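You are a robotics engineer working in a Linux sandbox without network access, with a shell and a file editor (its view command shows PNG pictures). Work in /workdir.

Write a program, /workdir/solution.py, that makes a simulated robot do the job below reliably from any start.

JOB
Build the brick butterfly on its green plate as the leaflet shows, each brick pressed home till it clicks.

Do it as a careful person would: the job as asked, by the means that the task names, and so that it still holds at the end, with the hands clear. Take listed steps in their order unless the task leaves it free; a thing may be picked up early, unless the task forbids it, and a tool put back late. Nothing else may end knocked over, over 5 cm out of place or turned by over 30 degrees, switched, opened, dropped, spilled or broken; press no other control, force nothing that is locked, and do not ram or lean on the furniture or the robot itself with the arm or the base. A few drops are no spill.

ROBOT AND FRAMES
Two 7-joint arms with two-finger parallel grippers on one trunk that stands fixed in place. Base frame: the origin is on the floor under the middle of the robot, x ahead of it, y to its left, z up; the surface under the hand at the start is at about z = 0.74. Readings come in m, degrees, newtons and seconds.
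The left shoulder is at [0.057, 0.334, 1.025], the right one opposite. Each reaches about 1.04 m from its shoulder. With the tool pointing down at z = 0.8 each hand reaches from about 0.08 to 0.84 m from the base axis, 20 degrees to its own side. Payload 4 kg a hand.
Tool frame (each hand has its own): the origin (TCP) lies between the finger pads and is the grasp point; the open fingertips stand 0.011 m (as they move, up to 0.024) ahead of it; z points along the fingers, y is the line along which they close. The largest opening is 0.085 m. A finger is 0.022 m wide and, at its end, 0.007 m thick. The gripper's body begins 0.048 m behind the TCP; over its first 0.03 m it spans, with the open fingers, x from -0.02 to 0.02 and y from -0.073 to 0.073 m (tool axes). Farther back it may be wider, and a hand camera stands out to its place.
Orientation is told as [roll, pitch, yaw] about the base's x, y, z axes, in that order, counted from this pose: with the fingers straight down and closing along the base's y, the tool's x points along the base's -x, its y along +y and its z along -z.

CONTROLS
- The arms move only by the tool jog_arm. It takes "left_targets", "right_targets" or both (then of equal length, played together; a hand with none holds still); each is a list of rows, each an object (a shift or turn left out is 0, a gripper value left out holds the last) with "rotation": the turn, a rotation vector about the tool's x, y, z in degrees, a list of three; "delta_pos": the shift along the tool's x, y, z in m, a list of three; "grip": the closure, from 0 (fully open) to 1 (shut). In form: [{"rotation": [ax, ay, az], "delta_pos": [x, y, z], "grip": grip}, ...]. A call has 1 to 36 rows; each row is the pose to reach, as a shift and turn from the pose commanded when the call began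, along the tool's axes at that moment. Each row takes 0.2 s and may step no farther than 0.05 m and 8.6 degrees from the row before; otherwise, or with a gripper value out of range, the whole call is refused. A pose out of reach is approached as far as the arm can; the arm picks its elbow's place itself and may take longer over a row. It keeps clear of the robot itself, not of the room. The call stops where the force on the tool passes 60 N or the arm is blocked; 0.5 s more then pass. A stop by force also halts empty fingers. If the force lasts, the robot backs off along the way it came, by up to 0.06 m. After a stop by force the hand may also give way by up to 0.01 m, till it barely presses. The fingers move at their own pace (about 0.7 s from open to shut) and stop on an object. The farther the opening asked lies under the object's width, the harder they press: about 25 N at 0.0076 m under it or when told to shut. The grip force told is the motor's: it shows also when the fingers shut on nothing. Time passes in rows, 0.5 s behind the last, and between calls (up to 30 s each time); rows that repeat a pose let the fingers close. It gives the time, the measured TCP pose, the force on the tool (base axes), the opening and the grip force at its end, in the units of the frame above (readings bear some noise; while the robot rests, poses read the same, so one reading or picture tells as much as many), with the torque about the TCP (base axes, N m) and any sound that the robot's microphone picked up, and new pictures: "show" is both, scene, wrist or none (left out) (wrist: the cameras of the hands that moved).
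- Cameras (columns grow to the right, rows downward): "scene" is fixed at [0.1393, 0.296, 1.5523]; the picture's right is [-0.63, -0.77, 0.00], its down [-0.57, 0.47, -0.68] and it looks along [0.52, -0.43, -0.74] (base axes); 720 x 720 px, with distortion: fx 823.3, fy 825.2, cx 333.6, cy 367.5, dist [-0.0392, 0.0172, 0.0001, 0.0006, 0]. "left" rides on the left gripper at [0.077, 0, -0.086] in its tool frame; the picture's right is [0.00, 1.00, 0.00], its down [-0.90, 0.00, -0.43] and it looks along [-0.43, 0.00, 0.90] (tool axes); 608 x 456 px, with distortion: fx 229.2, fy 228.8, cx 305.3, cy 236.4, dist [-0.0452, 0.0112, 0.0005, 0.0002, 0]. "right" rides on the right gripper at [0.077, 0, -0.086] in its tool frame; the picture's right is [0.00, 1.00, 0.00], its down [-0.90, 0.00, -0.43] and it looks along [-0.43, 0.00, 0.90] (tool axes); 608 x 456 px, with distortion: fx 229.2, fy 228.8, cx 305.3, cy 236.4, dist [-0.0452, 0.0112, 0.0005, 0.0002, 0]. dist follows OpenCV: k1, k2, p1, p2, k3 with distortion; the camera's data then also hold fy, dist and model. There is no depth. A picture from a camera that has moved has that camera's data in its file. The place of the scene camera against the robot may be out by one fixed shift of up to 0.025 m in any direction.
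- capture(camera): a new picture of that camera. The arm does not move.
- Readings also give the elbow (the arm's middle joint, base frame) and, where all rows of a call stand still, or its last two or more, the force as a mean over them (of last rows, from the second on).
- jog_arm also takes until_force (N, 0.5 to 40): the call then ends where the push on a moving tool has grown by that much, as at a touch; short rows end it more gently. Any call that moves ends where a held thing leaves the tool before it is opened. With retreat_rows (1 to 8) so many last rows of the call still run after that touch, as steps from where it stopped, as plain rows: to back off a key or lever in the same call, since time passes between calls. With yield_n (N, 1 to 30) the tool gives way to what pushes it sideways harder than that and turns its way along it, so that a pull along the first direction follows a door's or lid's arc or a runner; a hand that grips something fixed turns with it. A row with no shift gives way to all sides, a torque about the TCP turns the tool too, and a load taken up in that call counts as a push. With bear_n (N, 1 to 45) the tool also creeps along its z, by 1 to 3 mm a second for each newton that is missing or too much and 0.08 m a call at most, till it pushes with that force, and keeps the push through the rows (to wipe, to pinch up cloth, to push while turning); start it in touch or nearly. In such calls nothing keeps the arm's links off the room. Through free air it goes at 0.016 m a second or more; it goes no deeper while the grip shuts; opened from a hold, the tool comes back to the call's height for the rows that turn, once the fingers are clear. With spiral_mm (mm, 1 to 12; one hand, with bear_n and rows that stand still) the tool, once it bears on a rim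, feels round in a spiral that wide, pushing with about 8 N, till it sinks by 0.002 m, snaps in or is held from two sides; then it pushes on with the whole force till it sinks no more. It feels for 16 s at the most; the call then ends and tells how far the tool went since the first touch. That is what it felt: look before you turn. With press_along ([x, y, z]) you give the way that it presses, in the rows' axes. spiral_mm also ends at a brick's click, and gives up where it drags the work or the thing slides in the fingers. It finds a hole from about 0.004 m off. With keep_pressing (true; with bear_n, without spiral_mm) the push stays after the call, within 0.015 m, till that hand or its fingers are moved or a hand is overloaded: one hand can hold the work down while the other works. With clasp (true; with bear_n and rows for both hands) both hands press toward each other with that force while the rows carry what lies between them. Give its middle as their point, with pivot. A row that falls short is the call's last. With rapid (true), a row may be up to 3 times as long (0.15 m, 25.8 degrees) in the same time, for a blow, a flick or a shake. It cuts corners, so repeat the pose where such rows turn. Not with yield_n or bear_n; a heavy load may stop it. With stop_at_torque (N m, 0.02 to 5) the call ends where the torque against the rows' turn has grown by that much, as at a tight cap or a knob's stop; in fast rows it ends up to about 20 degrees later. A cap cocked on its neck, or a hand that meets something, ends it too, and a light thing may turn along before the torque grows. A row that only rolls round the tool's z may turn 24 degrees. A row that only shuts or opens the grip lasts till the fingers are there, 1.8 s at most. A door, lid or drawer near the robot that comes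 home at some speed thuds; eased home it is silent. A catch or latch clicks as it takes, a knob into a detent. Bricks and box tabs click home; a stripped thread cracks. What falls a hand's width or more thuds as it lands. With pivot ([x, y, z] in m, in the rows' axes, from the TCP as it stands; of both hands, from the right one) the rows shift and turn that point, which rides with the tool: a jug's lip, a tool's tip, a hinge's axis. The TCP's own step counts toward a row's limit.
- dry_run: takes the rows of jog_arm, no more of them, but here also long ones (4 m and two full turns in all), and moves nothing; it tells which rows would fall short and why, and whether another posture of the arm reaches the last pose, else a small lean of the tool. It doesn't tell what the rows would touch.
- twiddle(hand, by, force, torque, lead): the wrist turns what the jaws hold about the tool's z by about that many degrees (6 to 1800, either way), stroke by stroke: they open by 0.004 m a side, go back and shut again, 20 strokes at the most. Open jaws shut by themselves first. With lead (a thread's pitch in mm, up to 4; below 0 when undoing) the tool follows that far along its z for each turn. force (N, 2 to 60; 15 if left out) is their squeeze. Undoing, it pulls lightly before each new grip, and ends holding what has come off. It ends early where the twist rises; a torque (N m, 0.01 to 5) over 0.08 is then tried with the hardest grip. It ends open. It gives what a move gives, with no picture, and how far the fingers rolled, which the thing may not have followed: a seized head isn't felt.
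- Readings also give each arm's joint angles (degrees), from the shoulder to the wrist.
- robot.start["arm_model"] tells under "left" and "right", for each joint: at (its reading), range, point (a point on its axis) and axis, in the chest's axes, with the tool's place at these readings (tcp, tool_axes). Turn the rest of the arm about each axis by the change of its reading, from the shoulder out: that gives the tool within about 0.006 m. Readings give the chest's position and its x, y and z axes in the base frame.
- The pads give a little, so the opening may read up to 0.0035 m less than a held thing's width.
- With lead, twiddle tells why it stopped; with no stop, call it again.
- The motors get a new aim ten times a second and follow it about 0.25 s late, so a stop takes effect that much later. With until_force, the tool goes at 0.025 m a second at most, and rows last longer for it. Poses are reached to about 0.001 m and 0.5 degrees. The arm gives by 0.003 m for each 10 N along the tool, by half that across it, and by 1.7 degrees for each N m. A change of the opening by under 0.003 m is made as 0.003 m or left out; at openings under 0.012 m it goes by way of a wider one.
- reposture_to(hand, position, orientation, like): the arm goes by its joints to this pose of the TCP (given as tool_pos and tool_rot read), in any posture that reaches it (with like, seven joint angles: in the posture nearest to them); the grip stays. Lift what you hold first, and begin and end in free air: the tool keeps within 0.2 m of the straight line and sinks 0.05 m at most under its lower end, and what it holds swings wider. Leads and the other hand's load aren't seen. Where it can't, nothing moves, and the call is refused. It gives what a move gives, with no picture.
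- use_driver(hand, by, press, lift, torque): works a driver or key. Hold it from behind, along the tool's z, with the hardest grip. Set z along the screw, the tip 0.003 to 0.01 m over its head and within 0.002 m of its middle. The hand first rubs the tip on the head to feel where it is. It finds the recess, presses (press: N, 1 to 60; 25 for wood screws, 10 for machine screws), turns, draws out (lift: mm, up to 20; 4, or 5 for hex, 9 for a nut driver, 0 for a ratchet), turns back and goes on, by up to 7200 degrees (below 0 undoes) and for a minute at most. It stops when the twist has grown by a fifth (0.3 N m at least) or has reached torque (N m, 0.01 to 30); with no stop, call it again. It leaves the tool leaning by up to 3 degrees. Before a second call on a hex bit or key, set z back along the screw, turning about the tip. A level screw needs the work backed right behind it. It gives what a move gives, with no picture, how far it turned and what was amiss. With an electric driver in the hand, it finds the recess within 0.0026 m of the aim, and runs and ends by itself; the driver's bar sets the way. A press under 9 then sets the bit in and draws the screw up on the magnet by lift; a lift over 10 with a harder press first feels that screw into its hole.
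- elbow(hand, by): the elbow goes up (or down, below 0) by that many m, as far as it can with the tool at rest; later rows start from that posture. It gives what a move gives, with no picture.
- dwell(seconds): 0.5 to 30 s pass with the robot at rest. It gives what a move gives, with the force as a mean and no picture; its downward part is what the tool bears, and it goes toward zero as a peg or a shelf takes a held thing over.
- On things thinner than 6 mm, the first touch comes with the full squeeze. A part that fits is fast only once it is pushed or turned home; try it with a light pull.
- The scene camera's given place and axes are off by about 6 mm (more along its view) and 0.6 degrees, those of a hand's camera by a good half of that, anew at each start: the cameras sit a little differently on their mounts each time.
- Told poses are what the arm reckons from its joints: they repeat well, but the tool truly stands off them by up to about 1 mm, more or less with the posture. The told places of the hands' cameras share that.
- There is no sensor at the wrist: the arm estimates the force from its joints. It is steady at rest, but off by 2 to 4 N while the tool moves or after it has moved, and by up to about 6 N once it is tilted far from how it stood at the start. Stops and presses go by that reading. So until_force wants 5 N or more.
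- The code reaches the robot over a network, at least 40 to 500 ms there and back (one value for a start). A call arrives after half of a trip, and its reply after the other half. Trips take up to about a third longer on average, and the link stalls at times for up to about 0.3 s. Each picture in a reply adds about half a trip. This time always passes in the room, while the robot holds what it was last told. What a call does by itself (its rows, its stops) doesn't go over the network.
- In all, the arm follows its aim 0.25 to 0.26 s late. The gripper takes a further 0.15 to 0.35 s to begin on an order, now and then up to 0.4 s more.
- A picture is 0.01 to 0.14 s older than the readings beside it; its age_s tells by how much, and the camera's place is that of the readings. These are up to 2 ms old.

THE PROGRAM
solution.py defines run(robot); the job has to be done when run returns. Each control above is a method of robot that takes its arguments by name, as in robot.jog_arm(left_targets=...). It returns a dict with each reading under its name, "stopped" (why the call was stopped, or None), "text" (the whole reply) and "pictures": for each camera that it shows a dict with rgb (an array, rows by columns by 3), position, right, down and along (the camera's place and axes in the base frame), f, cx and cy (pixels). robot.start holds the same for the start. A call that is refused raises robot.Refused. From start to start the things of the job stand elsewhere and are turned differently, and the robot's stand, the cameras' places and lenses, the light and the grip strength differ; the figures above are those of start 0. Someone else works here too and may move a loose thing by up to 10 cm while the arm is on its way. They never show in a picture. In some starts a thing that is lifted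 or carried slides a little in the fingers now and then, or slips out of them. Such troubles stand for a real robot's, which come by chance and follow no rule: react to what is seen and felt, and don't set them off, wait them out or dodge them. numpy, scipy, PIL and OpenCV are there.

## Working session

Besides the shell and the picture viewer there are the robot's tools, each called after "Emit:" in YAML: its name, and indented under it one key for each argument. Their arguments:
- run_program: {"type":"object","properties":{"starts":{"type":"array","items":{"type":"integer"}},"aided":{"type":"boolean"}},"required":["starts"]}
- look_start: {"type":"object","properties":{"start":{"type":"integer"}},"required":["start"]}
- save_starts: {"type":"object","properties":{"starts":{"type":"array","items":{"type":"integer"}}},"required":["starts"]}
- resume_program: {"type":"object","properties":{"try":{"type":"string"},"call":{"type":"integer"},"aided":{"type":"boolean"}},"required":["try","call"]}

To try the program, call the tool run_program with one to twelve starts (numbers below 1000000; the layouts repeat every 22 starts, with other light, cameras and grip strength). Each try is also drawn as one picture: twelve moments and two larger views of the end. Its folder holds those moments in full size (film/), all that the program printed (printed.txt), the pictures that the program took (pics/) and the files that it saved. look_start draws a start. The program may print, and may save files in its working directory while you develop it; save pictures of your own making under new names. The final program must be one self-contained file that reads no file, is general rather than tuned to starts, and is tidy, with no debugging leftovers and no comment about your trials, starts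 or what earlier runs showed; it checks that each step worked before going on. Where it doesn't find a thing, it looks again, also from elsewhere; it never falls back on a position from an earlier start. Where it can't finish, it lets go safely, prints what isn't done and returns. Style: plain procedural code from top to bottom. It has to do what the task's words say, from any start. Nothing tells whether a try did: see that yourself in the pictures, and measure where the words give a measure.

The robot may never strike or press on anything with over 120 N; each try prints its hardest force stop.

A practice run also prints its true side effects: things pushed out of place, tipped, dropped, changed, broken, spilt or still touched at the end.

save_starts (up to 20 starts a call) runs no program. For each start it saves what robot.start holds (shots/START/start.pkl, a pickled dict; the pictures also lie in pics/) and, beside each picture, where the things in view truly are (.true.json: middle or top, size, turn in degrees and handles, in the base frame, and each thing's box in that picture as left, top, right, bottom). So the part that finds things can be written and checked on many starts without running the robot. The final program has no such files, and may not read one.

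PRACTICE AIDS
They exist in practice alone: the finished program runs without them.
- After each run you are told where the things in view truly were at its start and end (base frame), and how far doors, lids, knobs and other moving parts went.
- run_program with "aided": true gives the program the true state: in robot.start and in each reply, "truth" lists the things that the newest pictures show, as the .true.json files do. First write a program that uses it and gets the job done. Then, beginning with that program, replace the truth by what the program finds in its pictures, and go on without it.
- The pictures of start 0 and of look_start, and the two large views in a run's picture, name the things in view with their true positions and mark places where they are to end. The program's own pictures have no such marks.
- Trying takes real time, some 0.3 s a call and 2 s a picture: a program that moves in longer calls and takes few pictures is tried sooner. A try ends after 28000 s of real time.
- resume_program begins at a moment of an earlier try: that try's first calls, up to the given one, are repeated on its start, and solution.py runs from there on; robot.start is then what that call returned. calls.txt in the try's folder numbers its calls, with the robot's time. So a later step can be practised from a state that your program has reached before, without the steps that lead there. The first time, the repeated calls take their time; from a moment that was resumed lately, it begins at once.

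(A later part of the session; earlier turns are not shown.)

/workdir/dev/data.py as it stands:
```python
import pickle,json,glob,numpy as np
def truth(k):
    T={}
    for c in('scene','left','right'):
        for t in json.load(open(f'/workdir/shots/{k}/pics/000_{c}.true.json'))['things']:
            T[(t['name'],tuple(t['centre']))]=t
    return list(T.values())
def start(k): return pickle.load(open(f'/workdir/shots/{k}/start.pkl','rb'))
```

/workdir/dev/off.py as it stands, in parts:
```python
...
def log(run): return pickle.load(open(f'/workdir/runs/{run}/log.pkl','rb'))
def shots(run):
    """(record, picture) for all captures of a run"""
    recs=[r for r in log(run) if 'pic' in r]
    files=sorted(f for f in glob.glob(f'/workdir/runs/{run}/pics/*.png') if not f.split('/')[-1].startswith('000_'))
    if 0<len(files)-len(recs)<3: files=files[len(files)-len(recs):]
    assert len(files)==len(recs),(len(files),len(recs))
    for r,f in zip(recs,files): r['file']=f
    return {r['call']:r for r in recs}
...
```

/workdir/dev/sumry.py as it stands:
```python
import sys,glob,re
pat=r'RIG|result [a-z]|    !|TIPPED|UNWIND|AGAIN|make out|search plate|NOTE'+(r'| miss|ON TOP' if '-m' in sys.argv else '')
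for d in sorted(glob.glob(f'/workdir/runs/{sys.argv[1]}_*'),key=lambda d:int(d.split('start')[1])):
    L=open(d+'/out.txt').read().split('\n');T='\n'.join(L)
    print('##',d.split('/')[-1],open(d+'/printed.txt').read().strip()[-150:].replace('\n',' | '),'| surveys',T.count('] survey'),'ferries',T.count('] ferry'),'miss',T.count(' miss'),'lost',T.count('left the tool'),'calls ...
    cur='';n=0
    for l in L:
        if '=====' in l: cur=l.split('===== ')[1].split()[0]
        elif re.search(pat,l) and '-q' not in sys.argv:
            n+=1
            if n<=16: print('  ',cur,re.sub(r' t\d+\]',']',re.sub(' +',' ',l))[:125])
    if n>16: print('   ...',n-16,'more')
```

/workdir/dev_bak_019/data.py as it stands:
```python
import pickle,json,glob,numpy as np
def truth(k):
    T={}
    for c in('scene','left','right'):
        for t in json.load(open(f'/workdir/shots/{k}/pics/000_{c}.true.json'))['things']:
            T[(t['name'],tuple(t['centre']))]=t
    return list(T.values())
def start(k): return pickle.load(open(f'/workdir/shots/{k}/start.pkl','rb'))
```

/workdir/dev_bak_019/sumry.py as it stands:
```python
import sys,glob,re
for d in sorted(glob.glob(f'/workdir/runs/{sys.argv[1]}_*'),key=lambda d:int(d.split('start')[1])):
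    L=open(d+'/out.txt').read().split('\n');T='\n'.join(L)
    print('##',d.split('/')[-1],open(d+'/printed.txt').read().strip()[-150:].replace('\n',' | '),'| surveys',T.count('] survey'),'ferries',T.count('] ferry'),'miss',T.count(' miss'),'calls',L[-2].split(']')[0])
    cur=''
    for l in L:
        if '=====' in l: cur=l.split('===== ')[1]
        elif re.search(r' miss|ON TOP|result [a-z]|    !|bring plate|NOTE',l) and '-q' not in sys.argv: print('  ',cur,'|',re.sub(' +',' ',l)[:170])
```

Emit:
run_program:
  starts: [31,33,35,37,38,40,44,47,50,53,55,57]

```text
start 31: the program ran to its end; ended at 1466 s after 766 calls; force stops 0; side effects: none; picture: runs/024_start31/film.png
truly, at the start (base frame, m): green base plate middle [0.747, -0.193, 0.745], turned 94.0 degrees; black two-by-three brick middle [0.78, 0.254, 0.752], turned 23.0 degrees; black two-by-three brick middle [0.6, -0.432, 0.752], turned -16.0 degrees; purple two-by-three brick middle [0.56, -0.191, 0.752], turned -179.0 degrees; purple two-by-three brick middle [0.843, 0.146, 0.752], turned 148.0 degrees; orange two-by-two brick middle [0.814, -0.366, 0.752], turned -50.0 degrees; orange two-by-two brick middle [0.729, -0.605, 0.752], turned -114.0 degrees; purple two-by-three brick middle [0.598, -0.5, 0.752], turned 19.0 degrees; purple two-by-three brick middle [0.714, 0.171, 0.752], turned -107.0 degrees; orange two-by-two sloped brick middle [0.584, -0.251, 0.752], turned 65.0 degrees; orange two-by-two sloped brick middle [0.742, 0.088, 0.752], turned 164.0 degrees; pink two-by-two brick middle [0.724, -0.378, 0.752], turned -117.0 degrees; pink two-by-two brick middle [0.587, 0.177, 0.752], turned 172.0 degrees; black two-by-two sloped brick middle [0.698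, -0.437, 0.752], turned 170.0 degrees; yellow two-by-two brick middle [0.573, -0.575, 0.752], turned 82.0 degrees; black two-by-two brick middle [0.583, 0.096, 0.752], turned 85.0 degrees
truly, at the end (base frame, m): green base plate middle [0.697, -0.25, 0.745], turned 95.0 degrees; black two-by-three brick middle [0.674, -0.252, 0.758], turned 5.0 degrees; purple two-by-three brick middle [0.71, -0.209, 0.758], turned -85.0 degrees; purple two-by-three brick middle [0.75, -0.302, 0.758], turned 95.0 degrees; orange two-by-two brick middle [0.668, -0.284, 0.758], turned 5.0 degrees; orange two-by-two brick middle [0.663, -0.22, 0.758], turned 5.0 degrees; purple two-by-three brick middle [0.717, -0.288, 0.758], turned -85.0 degrees; purple two-by-three brick middle [0.741, -0.19, 0.758], turned -85.0 degrees; orange two-by-two sloped brick middle [0.663, -0.22, 0.777], turned 95.0 degrees; orange two-by-two sloped brick middle [0.668, -0.284, 0.777], turned -85.0 degrees; pink two-by-two brick middle [0.726, -0.199, 0.777], turned -85.0 degrees; pink two-by-two brick middle [0.733, -0.295, 0.777], turned 95.0 degrees; black two-by-two sloped brick middle [0.666, -0.252, 0.777], turned -175.0 degrees; yellow two-by-two brick middle [0.698, -0.25, 0.777], turned 95.0 degrees; black two-by-two brick middle [0.729, -0.247, 0.777], turned 95.0 degrees; white round brick middle [0.742, -0.302, 0.797], turned -21.0 degrees
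The butterfly is built.

start 33: the program ran to its end; ended at 1184 s after 626 calls; force stops 0; side effects: none; picture: runs/024_start33/film.png
truly, at the start (base frame, m): green base plate middle [0.703, -0.21, 0.745], turned 91.0 degrees; black two-by-three brick middle [0.565, -0.323, 0.752], turned 163.0 degrees; black two-by-three brick middle [0.771, -0.614, 0.752], turned 148.0 degrees; purple two-by-three brick middle [0.783, -0.076, 0.752], turned -108.0 degrees; purple two-by-three brick middle [0.558, -0.093, 0.752], turned 174.0 degrees; orange two-by-two brick middle [0.548, -0.453, 0.752], turned 115.0 degrees; orange two-by-two brick middle [0.638, -0.333, 0.752], turned -155.0 degrees; purple two-by-three brick middle [0.855, -0.415, 0.752], turned 48.0 degrees; purple two-by-three brick middle [0.724, 0.004, 0.752], turned 105.0 degrees; orange two-by-two sloped brick middle [0.699, -0.425, 0.752], turned -66.0 degrees; orange two-by-two sloped brick middle [0.595, 0.054, 0.752], turned 117.0 degrees; pink two-by-two brick middle [0.696, -0.341, 0.752], turned 156.0 degrees; pink two-by-two brick middle [0.615, 0.292, 0.752], turned 88.0 degrees; black two-by-two sloped brick middle [0.66, -0.509, 0.752], turned -105.0 degrees; yellow two-by-two brick middle [0.762, -0.354, 0.752], turned 52.0 degrees; black two-by-two brick middle [0.685, 0.231, 0.752], turned -99.0 degrees
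truly, at the end (base frame, m): green base plate middle [0.675, -0.207, 0.745], turned 95.0 degrees; black two-by-three brick middle [0.651, -0.209, 0.758], turned -175.0 degrees; purple two-by-three brick middle [0.718, -0.147, 0.758], turned -85.0 degrees; purple two-by-three brick middle [0.688, -0.166, 0.758], turned -85.0 degrees; orange two-by-two brick middle [0.641, -0.178, 0.758], turned -175.0 degrees; orange two-by-two brick middle [0.646, -0.242, 0.758], turned -85.0 degrees; purple two-by-three brick middle [0.695, -0.246, 0.758], turned -85.0 degrees; orange two-by-two sloped brick middle [0.641, -0.178, 0.777], turned 95.0 degrees; orange two-by-two sloped brick middle [0.646, -0.242, 0.777], turned -85.0 degrees; pink two-by-two brick middle [0.703, -0.156, 0.777], turned -175.0 degrees; pink two-by-two brick middle [0.711, -0.252, 0.777], turned 5.0 degrees; black two-by-two sloped brick middle [0.643, -0.21, 0.777], turned -175.0 degrees; yellow two-by-two brick middle [0.675, -0.207, 0.777], turned 5.0 degrees; black two-by-two brick middle [0.707, -0.204, 0.777], turned -175.0 degrees; white round brick middle [0.72, -0.26, 0.797], turned 98.0 degrees; white round brick middle [0.71, -0.148, 0.797], turned -78.0 degrees
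The butterfly is built.

start 35: the program ran to its end; ended at 1464 s after 640 calls; force stops 0; side effects: none; picture: runs/024_start35/film.png
truly, at the start (base frame, m): green base plate middle [0.716, -0.208, 0.745], turned 93.0 degrees; black two-by-three brick middle [0.686, 0.115, 0.752], turned 141.0 degrees; black two-by-three brick middle [0.539, -0.294, 0.752], turned 10.0 degrees; purple two-by-three brick middle [0.765, -0.076, 0.752], turned -113.0 degrees; purple two-by-three brick middle [0.787, 0.09, 0.752], turned 141.0 degrees; orange two-by-two brick middle [0.545, -0.413, 0.752], turned 12.0 degrees; orange two-by-two brick middle [0.568, -0.169, 0.752], turned -180.0 degrees; purple two-by-three brick middle [0.772, -0.367, 0.752], turned -60.0 degrees; purple two-by-three brick middle [0.58, 0.032, 0.752], turned 74.0 degrees; orange two-by-two sloped brick middle [0.552, -0.668, 0.752], turned 151.0 degrees; orange two-by-two sloped brick middle [0.695, -0.01, 0.752], turned 57.0 degrees; pink two-by-two brick middle [0.613, -0.423, 0.752], turned -26.0 degrees; pink two-by-two brick middle [0.725, 0.231, 0.752], turned -169.0 degrees; black two-by-two sloped brick middle [0.629, -0.578, 0.752], turned 95.0 degrees; yellow two-by-two brick middle [0.634, -0.348, 0.752], turned 161.0 degrees; black two-by-two brick middle [0.57, 0.195, 0.752], turned -45.0 degrees
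truly, at the end (base frame, m): green base plate middle [0.671, -0.208, 0.745], turned 96.0 degrees; black two-by-three brick middle [0.648, -0.21, 0.758], turned -174.0 degrees; black two-by-three brick middle [0.695, -0.206, 0.758], turned 6.0 degrees; purple two-by-three brick middle [0.714, -0.147, 0.758], turned -84.0 degrees; purple two-by-three brick middle [0.725, -0.259, 0.758], turned 96.0 degrees; orange two-by-two brick middle [0.636, -0.179, 0.758], turned 96.0 degrees; orange two-by-two brick middle [0.643, -0.243, 0.758], turned -84.0 degrees; purple two-by-three brick middle [0.691, -0.246, 0.758], turned 96.0 degrees; purple two-by-three brick middle [0.683, -0.167, 0.758], turned 96.0 degrees; orange two-by-two sloped brick middle [0.636, -0.179, 0.777], turned 96.0 degrees; orange two-by-two sloped brick middle [0.643, -0.243, 0.777], turned -84.0 degrees; pink two-by-two brick middle [0.699, -0.157, 0.777], turned 6.0 degrees; pink two-by-two brick middle [0.708, -0.253, 0.777], turned 96.0 degrees; black two-by-two sloped brick middle [0.64, -0.211, 0.777], turned -174.0 degrees; yellow two-by-two brick middle [0.671, -0.208, 0.777], turned -174.0 degrees; black two-by-two brick middle [0.703, -0.205, 0.777], turned -84.0 degrees
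The butterfly is built.

start 37: the program ran to its end; ended at 1495 s after 785 calls; force stops 0; side effects: none; picture: runs/024_start37/film.png
truly, at the start (base frame, m): green base plate middle [0.73, -0.143, 0.745], turned 120.0 degrees; black two-by-three brick middle [0.566, 0.245, 0.752], turned -2.0 degrees; black two-by-three brick middle [0.551, -0.263, 0.752], turned 67.0 degrees; purple two-by-three brick middle [0.653, 0.265, 0.752], turned -62.0 degrees; purple two-by-three brick middle [0.61, 0.11, 0.752], turned 98.0 degrees; orange two-by-two brick middle [0.564, -0.523, 0.752], turned 125.0 degrees; orange two-by-two brick middle [0.761, -0.516, 0.752], turned -134.0 degrees; purple two-by-three brick middle [0.592, -0.364, 0.752], turned -157.0 degrees; purple two-by-three brick middle [0.784, 0.142, 0.752], turned 7.0 degrees; orange two-by-two sloped brick middle [0.668, -0.533, 0.752], turned 19.0 degrees; orange two-by-two sloped brick middle [0.552, 0.166, 0.752], turned 165.0 degrees; pink two-by-two brick middle [0.584, -0.099, 0.752], turned 22.0 degrees; pink two-by-two brick middle [0.546, -0.158, 0.752], turned -147.0 degrees; black two-by-two sloped brick middle [0.674, -0.361, 0.752], turned 54.0 degrees; yellow two-by-two brick middle [0.8, -0.421, 0.752], turned 173.0 degrees; black two-by-two brick middle [0.67, 0.16, 0.752], turned 7.0 degrees
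truly, at the end (base frame, m): green base plate middle [0.644, -0.1, 0.745], turned 120.0 degrees; black two-by-three brick middle [0.624, -0.113, 0.758], turned 30.0 degrees; black two-by-three brick middle [0.665, -0.088, 0.758], turned 30.0 degrees; purple two-by-three brick middle [0.657, -0.028, 0.758], turned -60.0 degrees; purple two-by-three brick middle [0.679, -0.127, 0.758], turned -60.0 degrees; orange two-by-two brick middle [0.601, -0.089, 0.758], turned 30.0 degrees; orange two-by-two brick middle [0.633, -0.144, 0.758], turned -149.0 degrees; purple two-by-three brick middle [0.638, -0.058, 0.758], turned 120.0 degrees; purple two-by-three brick middle [0.714, -0.124, 0.758], turned 120.0 degrees; orange two-by-two sloped brick middle [0.601, -0.089, 0.777], turned 120.0 degrees; orange two-by-two sloped brick middle [0.633, -0.144, 0.777], turned -59.0 degrees; pink two-by-two brick middle [0.648, -0.043, 0.777], turned -149.0 degrees; black two-by-two sloped brick middle [0.617, -0.117, 0.777], turned -150.0 degrees; yellow two-by-two brick middle [0.644, -0.1, 0.777], turned -150.0 degrees; black two-by-two brick middle [0.672, -0.084, 0.777], turned 30.0 degrees; white round brick middle [0.707, -0.128, 0.797], turned -77.0 degrees
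The butterfly is built.

start 38: the program ran to its end; ended at 1228 s after 640 calls; force stops 0; side effects: none; picture: runs/024_start38/film.png
truly, at the start (base frame, m): green base plate middle [0.703, -0.26, 0.745], turned 91.0 degrees; black two-by-three brick middle [0.71, -0.01, 0.752], turned -47.0 degrees; black two-by-three brick middle [0.615, -0.553, 0.752], turned 68.0 degrees; purple two-by-three brick middle [0.549, -0.232, 0.752], turned 161.0 degrees; purple two-by-three brick middle [0.625, 0.11, 0.752], turned -28.0 degrees; orange two-by-two brick middle [0.659, -0.426, 0.752], turned -94.0 degrees; orange two-by-two brick middle [0.602, -0.445, 0.752], turned -123.0 degrees; purple two-by-three brick middle [0.564, -0.304, 0.752], turned 21.0 degrees; purple two-by-three brick middle [0.579, 0.024, 0.752], turned -19.0 degrees; orange two-by-two sloped brick middle [0.658, -0.733, 0.752], turned -134.0 degrees; orange two-by-two sloped brick middle [0.792, 0.014, 0.752], turned -145.0 degrees; pink two-by-two brick middle [0.536, -0.429, 0.752], turned -126.0 degrees; pink two-by-two brick middle [0.648, -0.073, 0.752], turned 177.0 degrees; black two-by-two sloped brick middle [0.743, -0.381, 0.752], turned -175.0 degrees; yellow two-by-two brick middle [0.725, -0.134, 0.752], turned 64.0 degrees; black two-by-two brick middle [0.593, -0.108, 0.752], turned -29.0 degrees
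truly, at the end (base frame, m): green base plate middle [0.687, -0.258, 0.745], turned 90.0 degrees; black two-by-three brick middle [0.663, -0.258, 0.758], turned 0.0 degrees; purple two-by-three brick middle [0.703, -0.218, 0.758], turned -90.0 degrees; purple two-by-three brick middle [0.735, -0.314, 0.758], turned -90.0 degrees; orange two-by-two brick middle [0.655, -0.29, 0.758], turned 0.0 degrees; orange two-by-two brick middle [0.655, -0.226, 0.758], turned -90.0 degrees; purple two-by-three brick middle [0.703, -0.298, 0.758], turned 90.0 degrees; purple two-by-three brick middle [0.735, -0.202, 0.758], turned -90.0 degrees; orange two-by-two sloped brick middle [0.655, -0.226, 0.777], turned 90.0 degrees; orange two-by-two sloped brick middle [0.655, -0.29, 0.777], turned -90.0 degrees; pink two-by-two brick middle [0.719, -0.21, 0.777], turned -90.0 degrees; pink two-by-two brick middle [0.719, -0.306, 0.777], turned 180.0 degrees; black two-by-two sloped brick middle [0.719, -0.258, 0.797], turned 180.0 degrees; yellow two-by-two brick middle [0.687, -0.258, 0.777], turned 0.0 degrees; black two-by-two brick middle [0.719, -0.258, 0.777], turned -90.0 degrees; white round brick middle [0.727, -0.202, 0.797], turned -7.0 degrees
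The butterfly is built.

start 40: the program ran to its end; ended at 1898 s after 951 calls; force stops 0; side effects: none; picture: runs/024_start40/film.png
truly, at the start (base frame, m): green base plate middle [0.717, -0.186, 0.745], turned 91.0 degrees; black two-by-three brick middle [0.635, 0.136, 0.752], turned 138.0 degrees; black two-by-three brick middle [0.607, -0.341, 0.752], turned 153.0 degrees; purple two-by-three brick middle [0.727, 0.161, 0.752], turned -55.0 degrees; purple two-by-three brick middle [0.604, 0.217, 0.752], turned -97.0 degrees; orange two-by-two brick middle [0.602, -0.282, 0.752], turned -172.0 degrees; orange two-by-two brick middle [0.627, -0.615, 0.752], turned 77.0 degrees; purple two-by-three brick middle [0.629, -0.535, 0.752], turned 35.0 degrees; purple two-by-three brick middle [0.569, -0.112, 0.752], turned 164.0 degrees; orange two-by-two sloped brick middle [0.583, -0.181, 0.752], turned -134.0 degrees; orange two-by-two sloped brick middle [0.614, -0.054, 0.752], turned 109.0 degrees; pink two-by-two brick middle [0.782, -0.355, 0.752], turned 61.0 degrees; pink two-by-two brick middle [0.538, 0.216, 0.752], turned -57.0 degrees; black two-by-two sloped brick middle [0.56, -0.545, 0.752], turned -85.0 degrees; yellow two-by-two brick middle [0.641, -0.43, 0.752], turned -104.0 degrees; black two-by-two brick middle [0.735, 0.016, 0.752], turned -53.0 degrees
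truly, at the end (base frame, m): green base plate middle [0.672, -0.187, 0.745], turned 91.0 degrees; black two-by-three brick middle [0.648, -0.187, 0.758], turned -179.0 degrees; purple two-by-three brick middle [0.719, -0.13, 0.758], turned -89.0 degrees; purple two-by-three brick middle [0.689, -0.226, 0.758], turned -89.0 degrees; orange two-by-two brick middle [0.641, -0.22, 0.758], turned 1.0 degrees; orange two-by-two brick middle [0.639, -0.156, 0.758], turned -179.0 degrees; purple two-by-three brick middle [0.721, -0.242, 0.758], turned 91.0 degrees; purple two-by-three brick middle [0.687, -0.146, 0.758], turned -89.0 degrees; orange two-by-two sloped brick middle [0.639, -0.156, 0.777], turned 91.0 degrees; orange two-by-two sloped brick middle [0.641, -0.22, 0.777], turned -89.0 degrees; pink two-by-two brick middle [0.703, -0.138, 0.777], turned 92.0 degrees; pink two-by-two brick middle [0.705, -0.234, 0.777], turned -88.0 degrees; black two-by-two sloped brick middle [0.704, -0.186, 0.797], turned -179.0 degrees; yellow two-by-two brick middle [0.672, -0.187, 0.777], turned -89.0 degrees; black two-by-two brick middle [0.704, -0.186, 0.777], turned -89.0 degrees; white round brick middle [0.713, -0.242, 0.797], turned 113.0 degrees
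The butterfly is built.

start 44: the program ran to its end; ended at 1209 s after 612 calls; force stops 0; side effects: none; picture: runs/024_start44/film.png
truly, at the start (base frame, m): green base plate middle [0.784, -0.202, 0.745], turned -165.0 degrees; black two-by-three brick middle [0.591, -0.06, 0.752], turned 28.0 degrees; black two-by-three brick middle [0.686, -0.644, 0.752], turned 127.0 degrees; purple two-by-three brick middle [0.667, 0.04, 0.752], turned -27.0 degrees; purple two-by-three brick middle [0.802, 0.19, 0.752], turned -77.0 degrees; orange two-by-two brick middle [0.636, -0.415, 0.752], turned 95.0 degrees; orange two-by-two brick middle [0.702, -0.405, 0.752], turned -82.0 degrees; purple two-by-three brick middle [0.654, -0.494, 0.752], turned -5.0 degrees; purple two-by-three brick middle [0.53, 0.137, 0.752], turned 74.0 degrees; orange two-by-two sloped brick middle [0.551, -0.475, 0.752], turned 41.0 degrees; orange two-by-two sloped brick middle [0.781, -0.044, 0.752], turned -37.0 degrees; pink two-by-two brick middle [0.749, -0.346, 0.752], turned 111.0 degrees; pink two-by-two brick middle [0.744, 0.108, 0.752], turned 88.0 degrees; black two-by-two sloped brick middle [0.567, -0.558, 0.752], turned -23.0 degrees; yellow two-by-two brick middle [0.569, -0.34, 0.752], turned 174.0 degrees; black two-by-two brick middle [0.543, -0.256, 0.752], turned -104.0 degrees
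truly, at the end (base frame, m): green base plate middle [0.685, -0.219, 0.745], turned -165.0 degrees; black two-by-three brick middle [0.662, -0.226, 0.758], turned -165.0 degrees; purple two-by-three brick middle [0.717, -0.153, 0.758], turned -75.0 degrees; purple two-by-three brick middle [0.746, -0.261, 0.758], turned -75.0 degrees; orange two-by-two brick middle [0.646, -0.197, 0.758], turned 15.0 degrees; orange two-by-two brick middle [0.663, -0.259, 0.758], turned -165.0 degrees; purple two-by-three brick middle [0.69, -0.177, 0.758], turned -75.0 degrees; purple two-by-three brick middle [0.711, -0.254, 0.758], turned -75.0 degrees; orange two-by-two sloped brick middle [0.646, -0.197, 0.777], turned 105.0 degrees; orange two-by-two sloped brick middle [0.663, -0.259, 0.777], turned -75.0 degrees; pink two-by-two brick middle [0.703, -0.165, 0.777], turned 105.0 degrees; pink two-by-two brick middle [0.729, -0.257, 0.777], turned 105.0 degrees; black two-by-two sloped brick middle [0.654, -0.228, 0.777], turned -165.0 degrees; yellow two-by-two brick middle [0.685, -0.219, 0.777], turned -165.0 degrees; white round brick middle [0.739, -0.263, 0.797], turned 84.0 degrees; white round brick middle [0.709, -0.155, 0.797], turned 154.0 degrees
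The butterfly is built.

start 47: the program ran to its end; ended at 1270 s after 606 calls; force stops 0; side effects: none; picture: runs/024_start47/film.png
truly, at the start (base frame, m): green base plate middle [0.703, -0.27, 0.745], turned -86.0 degrees; black two-by-three brick middle [0.751, 0.077, 0.752], turned -114.0 degrees; black two-by-three brick middle [0.565, -0.22, 0.752], turned 148.0 degrees; purple two-by-three brick middle [0.682, 0.006, 0.752], turned 156.0 degrees; purple two-by-three brick middle [0.658, 0.073, 0.752], turned -103.0 degrees; orange two-by-two brick middle [0.743, -0.613, 0.752], turned 53.0 degrees; orange two-by-two brick middle [0.649, -0.61, 0.752], turned 105.0 degrees; purple two-by-three brick middle [0.568, -0.496, 0.752], turned -155.0 degrees; purple two-by-three brick middle [0.542, -0.03, 0.752], turned -126.0 degrees; orange two-by-two sloped brick middle [0.61, -0.432, 0.752], turned 89.0 degrees; orange two-by-two sloped brick middle [0.712, 0.221, 0.752], turned -134.0 degrees; pink two-by-two brick middle [0.586, -0.594, 0.752], turned -50.0 degrees; pink two-by-two brick middle [0.661, -0.05, 0.752], turned 92.0 degrees; black two-by-two sloped brick middle [0.558, -0.338, 0.752], turned -17.0 degrees; yellow two-by-two brick middle [0.678, -0.545, 0.752], turned 51.0 degrees; black two-by-two brick middle [0.632, 0.175, 0.752], turned -162.0 degrees
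truly, at the end (base frame, m): green base plate middle [0.704, -0.267, 0.745], turned -85.0 degrees; black two-by-three brick middle [0.68, -0.269, 0.758], turned -175.0 degrees; black two-by-three brick middle [0.728, -0.265, 0.758], turned -175.0 degrees; purple two-by-three brick middle [0.747, -0.207, 0.758], turned 95.0 degrees; purple two-by-three brick middle [0.757, -0.319, 0.758], turned -85.0 degrees; orange two-by-two brick middle [0.675, -0.302, 0.758], turned 5.0 degrees; orange two-by-two brick middle [0.67, -0.238, 0.758], turned -175.0 degrees; purple two-by-three brick middle [0.717, -0.226, 0.758], turned -85.0 degrees; purple two-by-three brick middle [0.724, -0.306, 0.758], turned 95.0 degrees; orange two-by-two sloped brick middle [0.67, -0.238, 0.777], turned 95.0 degrees; orange two-by-two sloped brick middle [0.675, -0.302, 0.777], turned -85.0 degrees; pink two-by-two brick middle [0.732, -0.217, 0.777], turned 5.0 degrees; pink two-by-two brick middle [0.74, -0.312, 0.777], turned 95.0 degrees; black two-by-two sloped brick middle [0.673, -0.27, 0.777], turned -175.0 degrees; yellow two-by-two brick middle [0.704, -0.267, 0.777], turned 95.0 degrees; black two-by-two brick middle [0.736, -0.264, 0.777], turned -175.0 degrees
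The butterfly is built.

start 50: the program ran to its end; ended at 1457 s after 772 calls; force stops 0; side effects: none; picture: runs/024_start50/film.png
truly, at the start (base frame, m): green base plate middle [0.787, -0.267, 0.745], turned -23.0 degrees; black two-by-three brick middle [0.701, 0.09, 0.752], turned 136.0 degrees; black two-by-three brick middle [0.612, -0.326, 0.752], turned -81.0 degrees; purple two-by-three brick middle [0.607, 0.116, 0.752], turned -45.0 degrees; purple two-by-three brick middle [0.767, 0.17, 0.752], turned 135.0 degrees; orange two-by-two brick middle [0.597, -0.451, 0.752], turned 22.0 degrees; orange two-by-two brick middle [0.749, -0.422, 0.752], turned 90.0 degrees; purple two-by-three brick middle [0.6, -0.673, 0.752], turned 62.0 degrees; purple two-by-three brick middle [0.637, -0.177, 0.752], turned -60.0 degrees; orange two-by-two sloped brick middle [0.561, -0.125, 0.752], turned 162.0 degrees; orange two-by-two sloped brick middle [0.661, 0.235, 0.752], turned 110.0 degrees; pink two-by-two brick middle [0.788, -0.575, 0.752], turned -4.0 degrees; pink two-by-two brick middle [0.55, 0.039, 0.752], turned -6.0 degrees; black two-by-two sloped brick middle [0.648, -0.584, 0.752], turned 22.0 degrees; yellow two-by-two brick middle [0.749, -0.489, 0.752], turned 72.0 degrees; black two-by-two brick middle [0.576, 0.232, 0.752], turned 126.0 degrees
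truly, at the end (base frame, m): green base plate middle [0.674, -0.235, 0.745], turned -21.0 degrees; black two-by-three brick middle [0.652, -0.226, 0.758], turned 159.0 degrees; purple two-by-three brick middle [0.739, -0.199, 0.758], turned -111.0 degrees; purple two-by-three brick middle [0.699, -0.304, 0.758], turned 69.0 degrees; orange two-by-two brick middle [0.656, -0.193, 0.758], turned 69.0 degrees; orange two-by-two brick middle [0.633, -0.253, 0.758], turned 159.0 degrees; purple two-by-three brick middle [0.703, -0.203, 0.758], turned 69.0 degrees; purple two-by-three brick middle [0.675, -0.278, 0.758], turned 69.0 degrees; orange two-by-two sloped brick middle [0.633, -0.253, 0.777], turned -111.0 degrees; pink two-by-two brick middle [0.687, -0.291, 0.777], turned -21.0 degrees; pink two-by-two brick middle [0.721, -0.201, 0.777], turned -21.0 degrees; black two-by-two sloped brick middle [0.704, -0.246, 0.797], turned 159.0 degrees; yellow two-by-two brick middle [0.674, -0.235, 0.777], turned 69.0 degrees; black two-by-two brick middle [0.704, -0.246, 0.777], turned 69.0 degrees; white round brick middle [0.731, -0.196, 0.797], turned -121.0 degrees; white round brick middle [0.692, -0.301, 0.797], turned 65.0 degrees
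The butterfly is built.

start 53: the program ran to its end; ended at 1254 s after 624 calls; force stops 0; side effects: none; picture: runs/024_start53/film.png
truly, at the start (base frame, m): green base plate middle [0.747, -0.193, 0.745], turned 94.0 degrees; black two-by-three brick middle [0.78, 0.254, 0.752], turned 23.0 degrees; black two-by-three brick middle [0.6, -0.432, 0.752], turned -16.0 degrees; purple two-by-three brick middle [0.56, -0.191, 0.752], turned -179.0 degrees; purple two-by-three brick middle [0.843, 0.146, 0.752], turned 148.0 degrees; orange two-by-two brick middle [0.814, -0.366, 0.752], turned -50.0 degrees; orange two-by-two brick middle [0.729, -0.605, 0.752], turned -114.0 degrees; purple two-by-three brick middle [0.598, -0.5, 0.752], turned 19.0 degrees; purple two-by-three brick middle [0.714, 0.171, 0.752], turned -107.0 degrees; orange two-by-two sloped brick middle [0.584, -0.251, 0.752], turned 65.0 degrees; orange two-by-two sloped brick middle [0.742, 0.088, 0.752], turned 164.0 degrees; pink two-by-two brick middle [0.724, -0.378, 0.752], turned -117.0 degrees; pink two-by-two brick middle [0.587, 0.177, 0.752], turned 172.0 degrees; black two-by-two sloped brick middle [0.698, -0.437, 0.752], turned 170.0 degrees; yellow two-by-two brick middle [0.573, -0.575, 0.752], turned 82.0 degrees; black two-by-two brick middle [0.583, 0.096, 0.752], turned 85.0 degrees
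truly, at the end (base frame, m): green base plate middle [0.689, -0.25, 0.745], turned 96.0 degrees; black two-by-three brick middle [0.666, -0.253, 0.758], turned 6.0 degrees; purple two-by-three brick middle [0.701, -0.209, 0.758], turned -84.0 degrees; purple two-by-three brick middle [0.743, -0.301, 0.758], turned 96.0 degrees; orange two-by-two brick middle [0.661, -0.285, 0.758], turned -174.0 degrees; orange two-by-two brick middle [0.654, -0.222, 0.758], turned 6.0 degrees; purple two-by-three brick middle [0.709, -0.288, 0.758], turned -84.0 degrees; purple two-by-three brick middle [0.731, -0.19, 0.758], turned -84.0 degrees; orange two-by-two sloped brick middle [0.654, -0.222, 0.777], turned 96.0 degrees; orange two-by-two sloped brick middle [0.661, -0.285, 0.777], turned -84.0 degrees; pink two-by-two brick middle [0.716, -0.199, 0.777], turned -84.0 degrees; pink two-by-two brick middle [0.726, -0.295, 0.777], turned 96.0 degrees; black two-by-two sloped brick middle [0.658, -0.253, 0.777], turned -174.0 degrees; yellow two-by-two brick middle [0.689, -0.25, 0.777], turned 96.0 degrees; black two-by-two brick middle [0.721, -0.247, 0.777], turned 96.0 degrees; white round brick middle [0.723, -0.19, 0.797], turned -20.0 degrees
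The butterfly is built.

start 55: the program ran to its end; ended at 1291 s after 604 calls; force stops 0; side effects: none; picture: runs/024_start55/film.png
truly, at the start (base frame, m): green base plate middle [0.703, -0.21, 0.745], turned 91.0 degrees; black two-by-three brick middle [0.566, -0.323, 0.752], turned 163.0 degrees; black two-by-three brick middle [0.771, -0.613, 0.752], turned 149.0 degrees; purple two-by-three brick middle [0.783, -0.075, 0.752], turned -108.0 degrees; purple two-by-three brick middle [0.558, -0.093, 0.752], turned 174.0 degrees; orange two-by-two brick middle [0.548, -0.453, 0.752], turned 115.0 degrees; orange two-by-two brick middle [0.638, -0.333, 0.752], turned -155.0 degrees; purple two-by-three brick middle [0.856, -0.414, 0.752], turned 48.0 degrees; purple two-by-three brick middle [0.724, 0.004, 0.752], turned 105.0 degrees; orange two-by-two sloped brick middle [0.699, -0.425, 0.752], turned -66.0 degrees; orange two-by-two sloped brick middle [0.595, 0.054, 0.752], turned 117.0 degrees; pink two-by-two brick middle [0.696, -0.341, 0.752], turned 156.0 degrees; pink two-by-two brick middle [0.615, 0.292, 0.752], turned 88.0 degrees; black two-by-two sloped brick middle [0.66, -0.509, 0.752], turned -105.0 degrees; yellow two-by-two brick middle [0.762, -0.354, 0.752], turned 52.0 degrees; black two-by-two brick middle [0.685, 0.231, 0.752], turned -99.0 degrees
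truly, at the end (base frame, m): green base plate middle [0.68, -0.208, 0.745], turned 94.0 degrees; black two-by-three brick middle [0.656, -0.21, 0.758], turned -176.0 degrees; purple two-by-three brick middle [0.724, -0.15, 0.758], turned -86.0 degrees; purple two-by-three brick middle [0.693, -0.168, 0.758], turned -86.0 degrees; orange two-by-two brick middle [0.646, -0.178, 0.758], turned -176.0 degrees; orange two-by-two brick middle [0.65, -0.242, 0.758], turned -87.0 degrees; purple two-by-three brick middle [0.698, -0.247, 0.758], turned -86.0 degrees; orange two-by-two sloped brick middle [0.646, -0.178, 0.777], turned 94.0 degrees; orange two-by-two sloped brick middle [0.65, -0.242, 0.777], turned -87.0 degrees; pink two-by-two brick middle [0.709, -0.159, 0.777], turned -176.0 degrees; pink two-by-two brick middle [0.715, -0.254, 0.777], turned 4.0 degrees; black two-by-two sloped brick middle [0.648, -0.21, 0.777], turned -176.0 degrees; yellow two-by-two brick middle [0.68, -0.208, 0.777], turned 4.0 degrees; black two-by-two brick middle [0.712, -0.207, 0.777], turned -176.0 degrees; white round brick middle [0.723, -0.262, 0.797], turned 97.0 degrees; white round brick middle [0.716, -0.15, 0.797], turned -79.0 degrees
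The butterfly is built.

start 57: the program ran to its end; ended at 1258 s after 685 calls; force stops 0; side effects: none; picture: runs/024_start57/film.png
truly, at the start (base frame, m): green base plate middle [0.716, -0.208, 0.745], turned 93.0 degrees; black two-by-three brick middle [0.686, 0.115, 0.752], turned 141.0 degrees; black two-by-three brick middle [0.539, -0.294, 0.752], turned 10.0 degrees; purple two-by-three brick middle [0.765, -0.076, 0.752], turned -113.0 degrees; purple two-by-three brick middle [0.787, 0.09, 0.752], turned 141.0 degrees; orange two-by-two brick middle [0.545, -0.413, 0.752], turned 12.0 degrees; orange two-by-two brick middle [0.568, -0.169, 0.752], turned -180.0 degrees; purple two-by-three brick middle [0.772, -0.367, 0.752], turned -60.0 degrees; purple two-by-three brick middle [0.58, 0.032, 0.752], turned 74.0 degrees; orange two-by-two sloped brick middle [0.552, -0.668, 0.752], turned 151.0 degrees; orange two-by-two sloped brick middle [0.695, -0.01, 0.752], turned 57.0 degrees; pink two-by-two brick middle [0.613, -0.423, 0.752], turned -26.0 degrees; pink two-by-two brick middle [0.725, 0.231, 0.752], turned -169.0 degrees; black two-by-two sloped brick middle [0.629, -0.578, 0.752], turned 95.0 degrees; yellow two-by-two brick middle [0.634, -0.348, 0.752], turned 161.0 degrees; black two-by-two brick middle [0.57, 0.195, 0.752], turned -45.0 degrees
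truly, at the end (base frame, m): green base plate middle [0.683, -0.207, 0.745], turned 94.0 degrees; black two-by-three brick middle [0.659, -0.209, 0.758], turned -176.0 degrees; purple two-by-three brick middle [0.727, -0.148, 0.758], turned -86.0 degrees; purple two-by-three brick middle [0.735, -0.26, 0.758], turned 94.0 degrees; orange two-by-two brick middle [0.649, -0.178, 0.758], turned 95.0 degrees; orange two-by-two brick middle [0.653, -0.242, 0.758], turned -86.0 degrees; purple two-by-three brick middle [0.702, -0.246, 0.758], turned 94.0 degrees; purple two-by-three brick middle [0.696, -0.166, 0.758], turned 94.0 degrees; orange two-by-two sloped brick middle [0.649, -0.178, 0.777], turned 95.0 degrees; orange two-by-two sloped brick middle [0.653, -0.242, 0.777], turned -86.0 degrees; pink two-by-two brick middle [0.711, -0.157, 0.777], turned 4.0 degrees; pink two-by-two brick middle [0.718, -0.253, 0.777], turned 94.0 degrees; black two-by-two sloped brick middle [0.651, -0.21, 0.777], turned -176.0 degrees; yellow two-by-two brick middle [0.683, -0.207, 0.777], turned -176.0 degrees; black two-by-two brick middle [0.715, -0.205, 0.777], turned -86.0 degrees; white round brick middle [0.727, -0.26, 0.797], turned 19.0 degrees
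The butterfly is built.
```

```bash
cd /workdir && ls runs/024_start31 runs/024_start31/film && python dev/sumry.py 024 | cut -c1-170
```

```text
runs/024_start31:
calls.txt
film
film.png
log.pkl
out.txt
pics
printed.txt
solution.py

runs/024_start31/film:
00_0s.png
01_50s.png
02_92s.png
03_154s.png
04_248s.png
05_350s.png
06_541s.png
07_704s.png
08_869s.png
09_1074s.png
10_1255s.png
11_1466s.png
## 024_start31 The butterfly is built. | surveys 3 ferries 10 miss 8 lost 1 calls [765 t1461
   1 [105] make out black | 2x3 [607. 404. 756.] up [-0.01 -1. 0.09] sc 12.8 sh 0.14 | 2x3 [621. 404. 760.] up [ 0.05 -0.99 0.11] 
   15 [581] result askew
   19 [707] ! right stopped in row 16 (right hand): the held thing left the tool; the commanded pose is now the measured one off 20
   19 [710] result lost
   19 [743] search plate [ 723.6 -185.65 752.3 ] 0.07
## 024_start33 The butterfly is built. | surveys 1 ferries 9 miss 5 lost 0 calls [625 t1179
## 024_start35 The butterfly is built. | surveys 1 ferries 11 miss 6 lost 0 calls [639 t1458
## 024_start37 The butterfly is built. | surveys 5 ferries 12 miss 1 lost 4 calls [784 t1490
   3 [140] ! right stopped in row 7 (right hand): the held thing left the tool; the commanded pose is now the measured one off 25.
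   3 [176] search plate [666.13 -84.78 759. ] 0.01
   4 [207] ! right stopped in row 11 (right hand): the held thing left the tool; the commanded pose is now the measured one off 25
   4 [210] result lost
   4 [243] search plate [669.62 -84.93 762. ] 0.01
   5 [286] ! right stopped in row 1 (right hand): the held thing left the tool; the commanded pose is now the measured one off 325
   5 [289] result lost
   5 [322] search plate [ 631.05 -108.23 762. ] 0.02
   14 [570] ! right stopped in row 14 (right hand): the held thing left the tool; the commanded pose is now the measured one off 21
   14 [606] search plate [ 530.8 -216.61 813. ] 0.07
   15 [651] result askew
## 024_start38 The butterfly is built. | surveys 2 ferries 8 miss 3 lost 1 calls [639 t1223
   8 [254] ! right stopped in row 22 (right hand): the held thing left the tool; the commanded pose is now the measured one off 32
   8 [290] search plate [ 723.68 -143.47 749.1 ] 0.32
## 024_start40 The butterfly is built. | surveys 5 ferries 13 miss 8 lost 1 calls [950 t1893
   3 [176] result askew
   4 [215] result askew
   7 [306] make out purple
   10 [425] result askew
   13 [613] ! right heard: pop off 0.3
   16 [697] result askew
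   17 [733] make out black | slope [794. 405. 757.] up [-0.03 -0.99 0.11] sc 7.9 sh 0.34 | slope [775. 406. 755.] up [-0.07 0.98 -0
   17 [769] make out black | slope [788. 404. 756.] up [-0. -1. 0.07] sc 7.3 sh 0.34 | slope [784. 405. 758.] up [-0.03 -1. 0.08] s
   17 [839] ! right stopped in row 12 (right hand): the held thing left the tool; the commanded pose is now the measured one off 21
   17 [842] result lost
   17 [875] search plate [ 711.71 -130.7 803.3 ] 0.04
## 024_start44 The butterfly is built. | surveys 1 ferries 8 miss 3 lost 0 calls [611 t1204
   1 [94] make out black | slope [ 740. -467. 751.] up [ 0.03 -0. 1. ] sc 22.1 sh 0.62 | slope [ 740. -467. 751.] up [ 0.03 -0. 1.
## 024_start47 The butterfly is built. | surveys 1 ferries 11 miss 2 lost 0 calls [605 t1265
## 024_start50 The butterfly is built. | surveys 2 ferries 12 miss 12 lost 0 calls [771 t1452
   2 [144] result moved
   12 [505] result askew
## 024_start53 The butterfly is built. | surveys 2 ferries 11 miss 0 lost 0 calls [623 t1249
   0 [67] make out black | 2x3 [ 465. -126. 761.] up [ 0.84 -0.03 0.54] sc 7.3 sh 0.08 | 2x3 [ 464. -128. 763.] up [0.89 0.02 0.45
## 024_start55 The butterfly is built. | surveys 1 ferries 9 miss 2 lost 0 calls [603 t1285
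   12 [402] AGAIN 12
## 024_start57 The butterfly is built. | surveys 1 ferries 11 miss 6 lost 0 calls [684 t1253
   0 [65] result askew
   1 [114] result askew
   11 [396] make out pink | 2x2 [724. 232. 754.] up [-0.02 -0. 1. ] sc 38.5 sh 0.65 | 2x2 [724. 232. 754.] up [-0.02 -0. 1. ] sc 38
   16 [565] make out white | round [740. 149. 754.] up [-0.03 0. 1. ] sc 10.3 sh 0.67 | round [740. 149. 754.] up [-0.03 0. 1. ] sc
```

```bash
cd /workdir/dev && cat > ends.py <<'E'
"""ends.py NNN: the last hand-camera picture of each try, cropped to the middle"""
import sys,glob,cv2,numpy as np
ims=[]
for d in sorted(glob.glob(f'/workdir/runs/{sys.argv[1]}_*'),key=lambda d:int(d.split('start')[1])):
    im=cv2.imread(sorted(glob.glob(d+'/pics/*.png'))[-1]);b,g,r=np.moveaxis(im.astype(int),-1,0)
    v,u=np.nonzero((g>r+25)&(g>b+12)&(np.arange(456)[:,None]>110));u,v=int(np.median(u)),int(np.median(v));h=115
    u=np.clip(u,h,608-h);v=np.clip(v,h,456-h)
    im=cv2.resize(im[v-h:v+h,u-h:u+h],(400,400),interpolation=cv2.INTER_CUBIC)
    cv2.putText(im,d.split('start')[1],(5,25),0,.8,(255,255,255),2);ims.append(im)
ims+=[ims[0]*0]*(-len(ims)%4)
cv2.imwrite('/workdir/v/a.png',np.vstack([np.hstack(ims[i:i+4]) for i in range(0,len(ims),4)]))
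E
python ends.py 024
```

```text
(no output)
```

View /workdir/v/a.png

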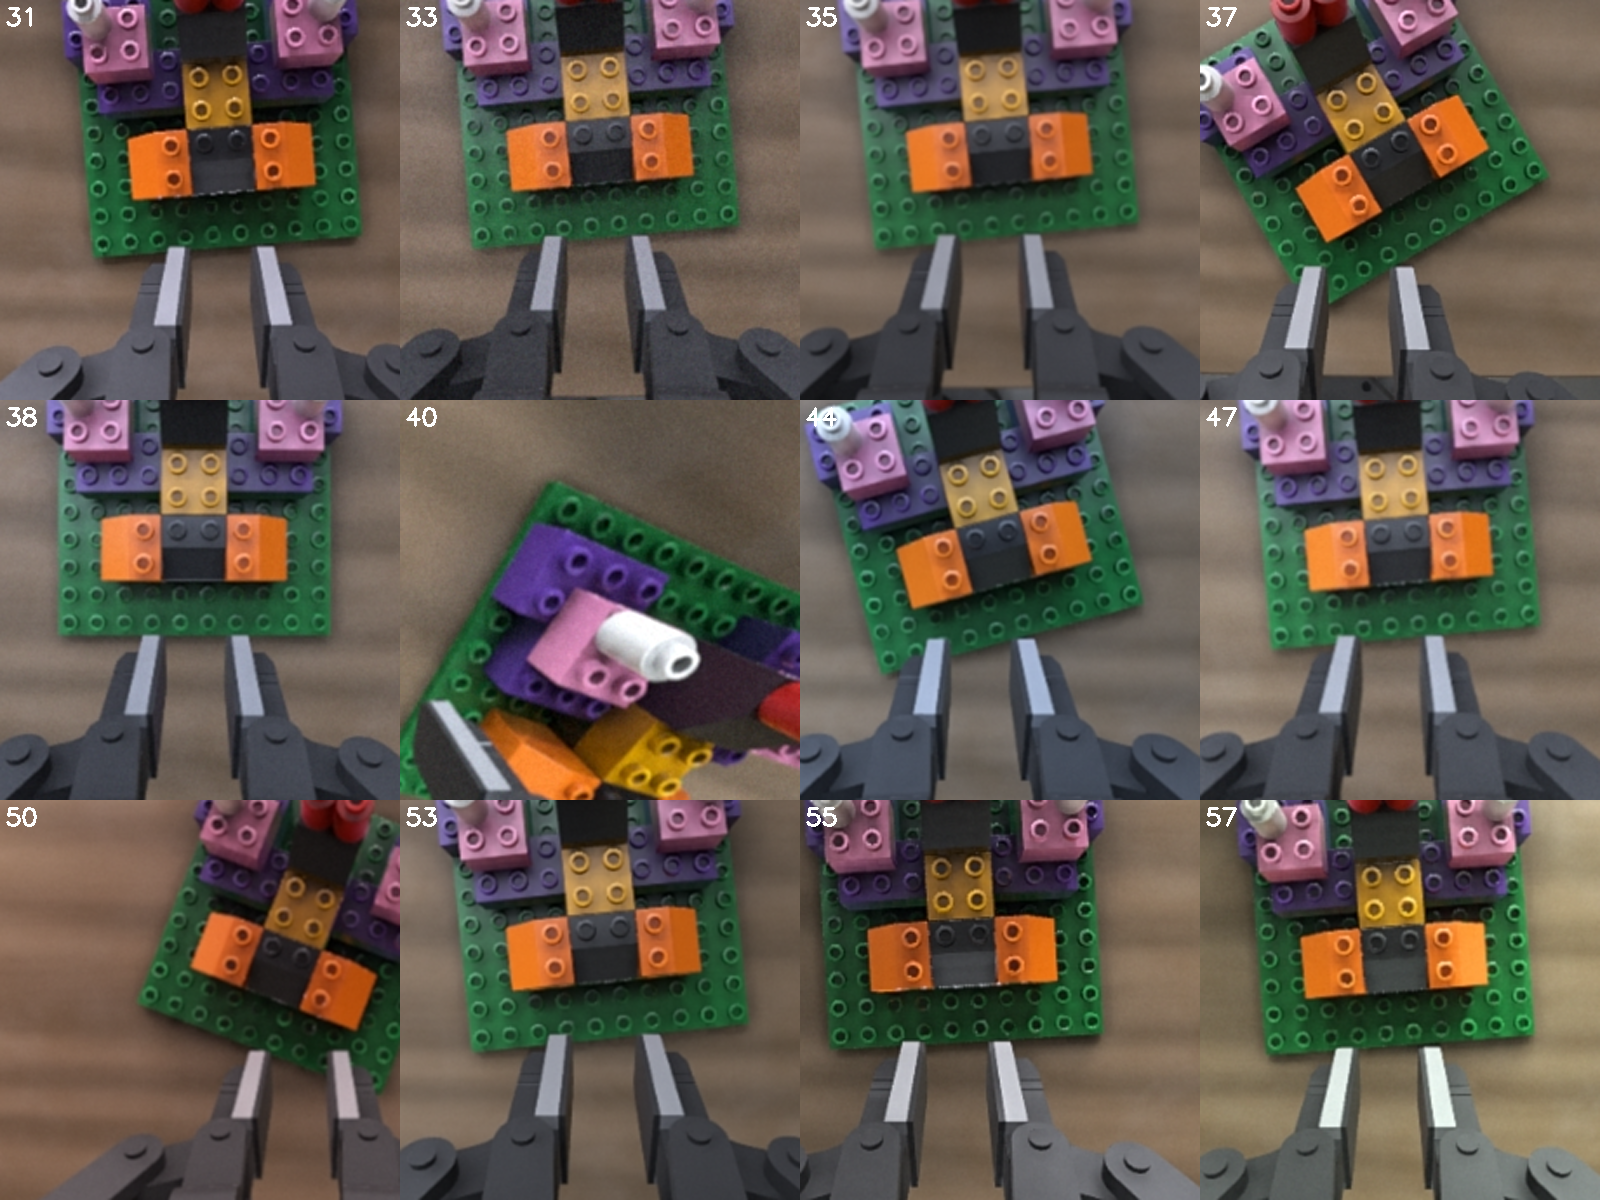

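```bash
cd /workdir/dev && ls ../runs/024_start40/pics/*.png | tail -3; ls ../runs/024_start40/pics/*.png | wc -l; tail -12 ../runs/024_start40/out.txt | cut -c1-150; tail -5 ../runs/024_start40/calls.txt | cut -c1-200; python - <<'E'
from off import *
print(len([r for r in log('024_start40') if 'pic' in r]))
E
```

```text
../runs/024_start40/pics/985_right.png
../runs/024_start40/pics/987_right.png
../runs/024_start40/pics/997_right.png
232
[928 t1854]   put down [664.36 -25.16 767.6  180.   -15.    45.16] lean 15 short 0.2
[932 t1860]   identify red | round [667.6 -22.8 739.4   4. ] sc 5.0 cov 2.9 sh 0.91 st [20]
[935 t1866]   pick right [667.55 -22.82 771.5  180.     0.    24.  ] short -0.6 width 0.0155 of 0.0155 41.1
[938 t1872]   held free [1.69 0.33 4.64] [-0.   -3.77 -0.  ] 0.48 firm [-0.31  0.31 31.6 ] [-0.01 -0.    0.  ] 0.38
[938 t1872]   plate [ 672.49 -186.6   740.51    0.09   -0.21    1.52] share 0.74 wrong 0
[941 t1877]   held free [ 3.2  -0.25  1.72] [-0.05  0.02 -0.  ] 0.33 firm [-0.54 -0.05 31.6 ] [-0. -0.  0.] 0.29
[941 t1877]   plate [ 672.4  -186.87  740.21    0.14   -0.18    1.48] share 0.76 wrong 0
[944 t1882]     stage 1 h 1.1 F [ 2.8 -0.6  3. ] xy [0.08 0.06] r 0.67 -1
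[945 t1883]     stage 5 h 0.2 F [ 1.7 -2.3  4.8] xy [-0.42 -0.04] r 0.67 0
[946 t1885]   PRESS round [0. 0.] off [ 0.11 -0.04] h 0.2 CLICK
[947 t1886] result None
[950 t1893]   plate [ 672.38 -187.13  740.62    0.01    0.13    1.44] share 0.72 wrong 0
947 1886.8 s jog_arm
948 1888.9 s jog_arm
949 1893.2 s jog_arm
950 1893.5 s capture
951 1898.3 s jog_arm
229
```

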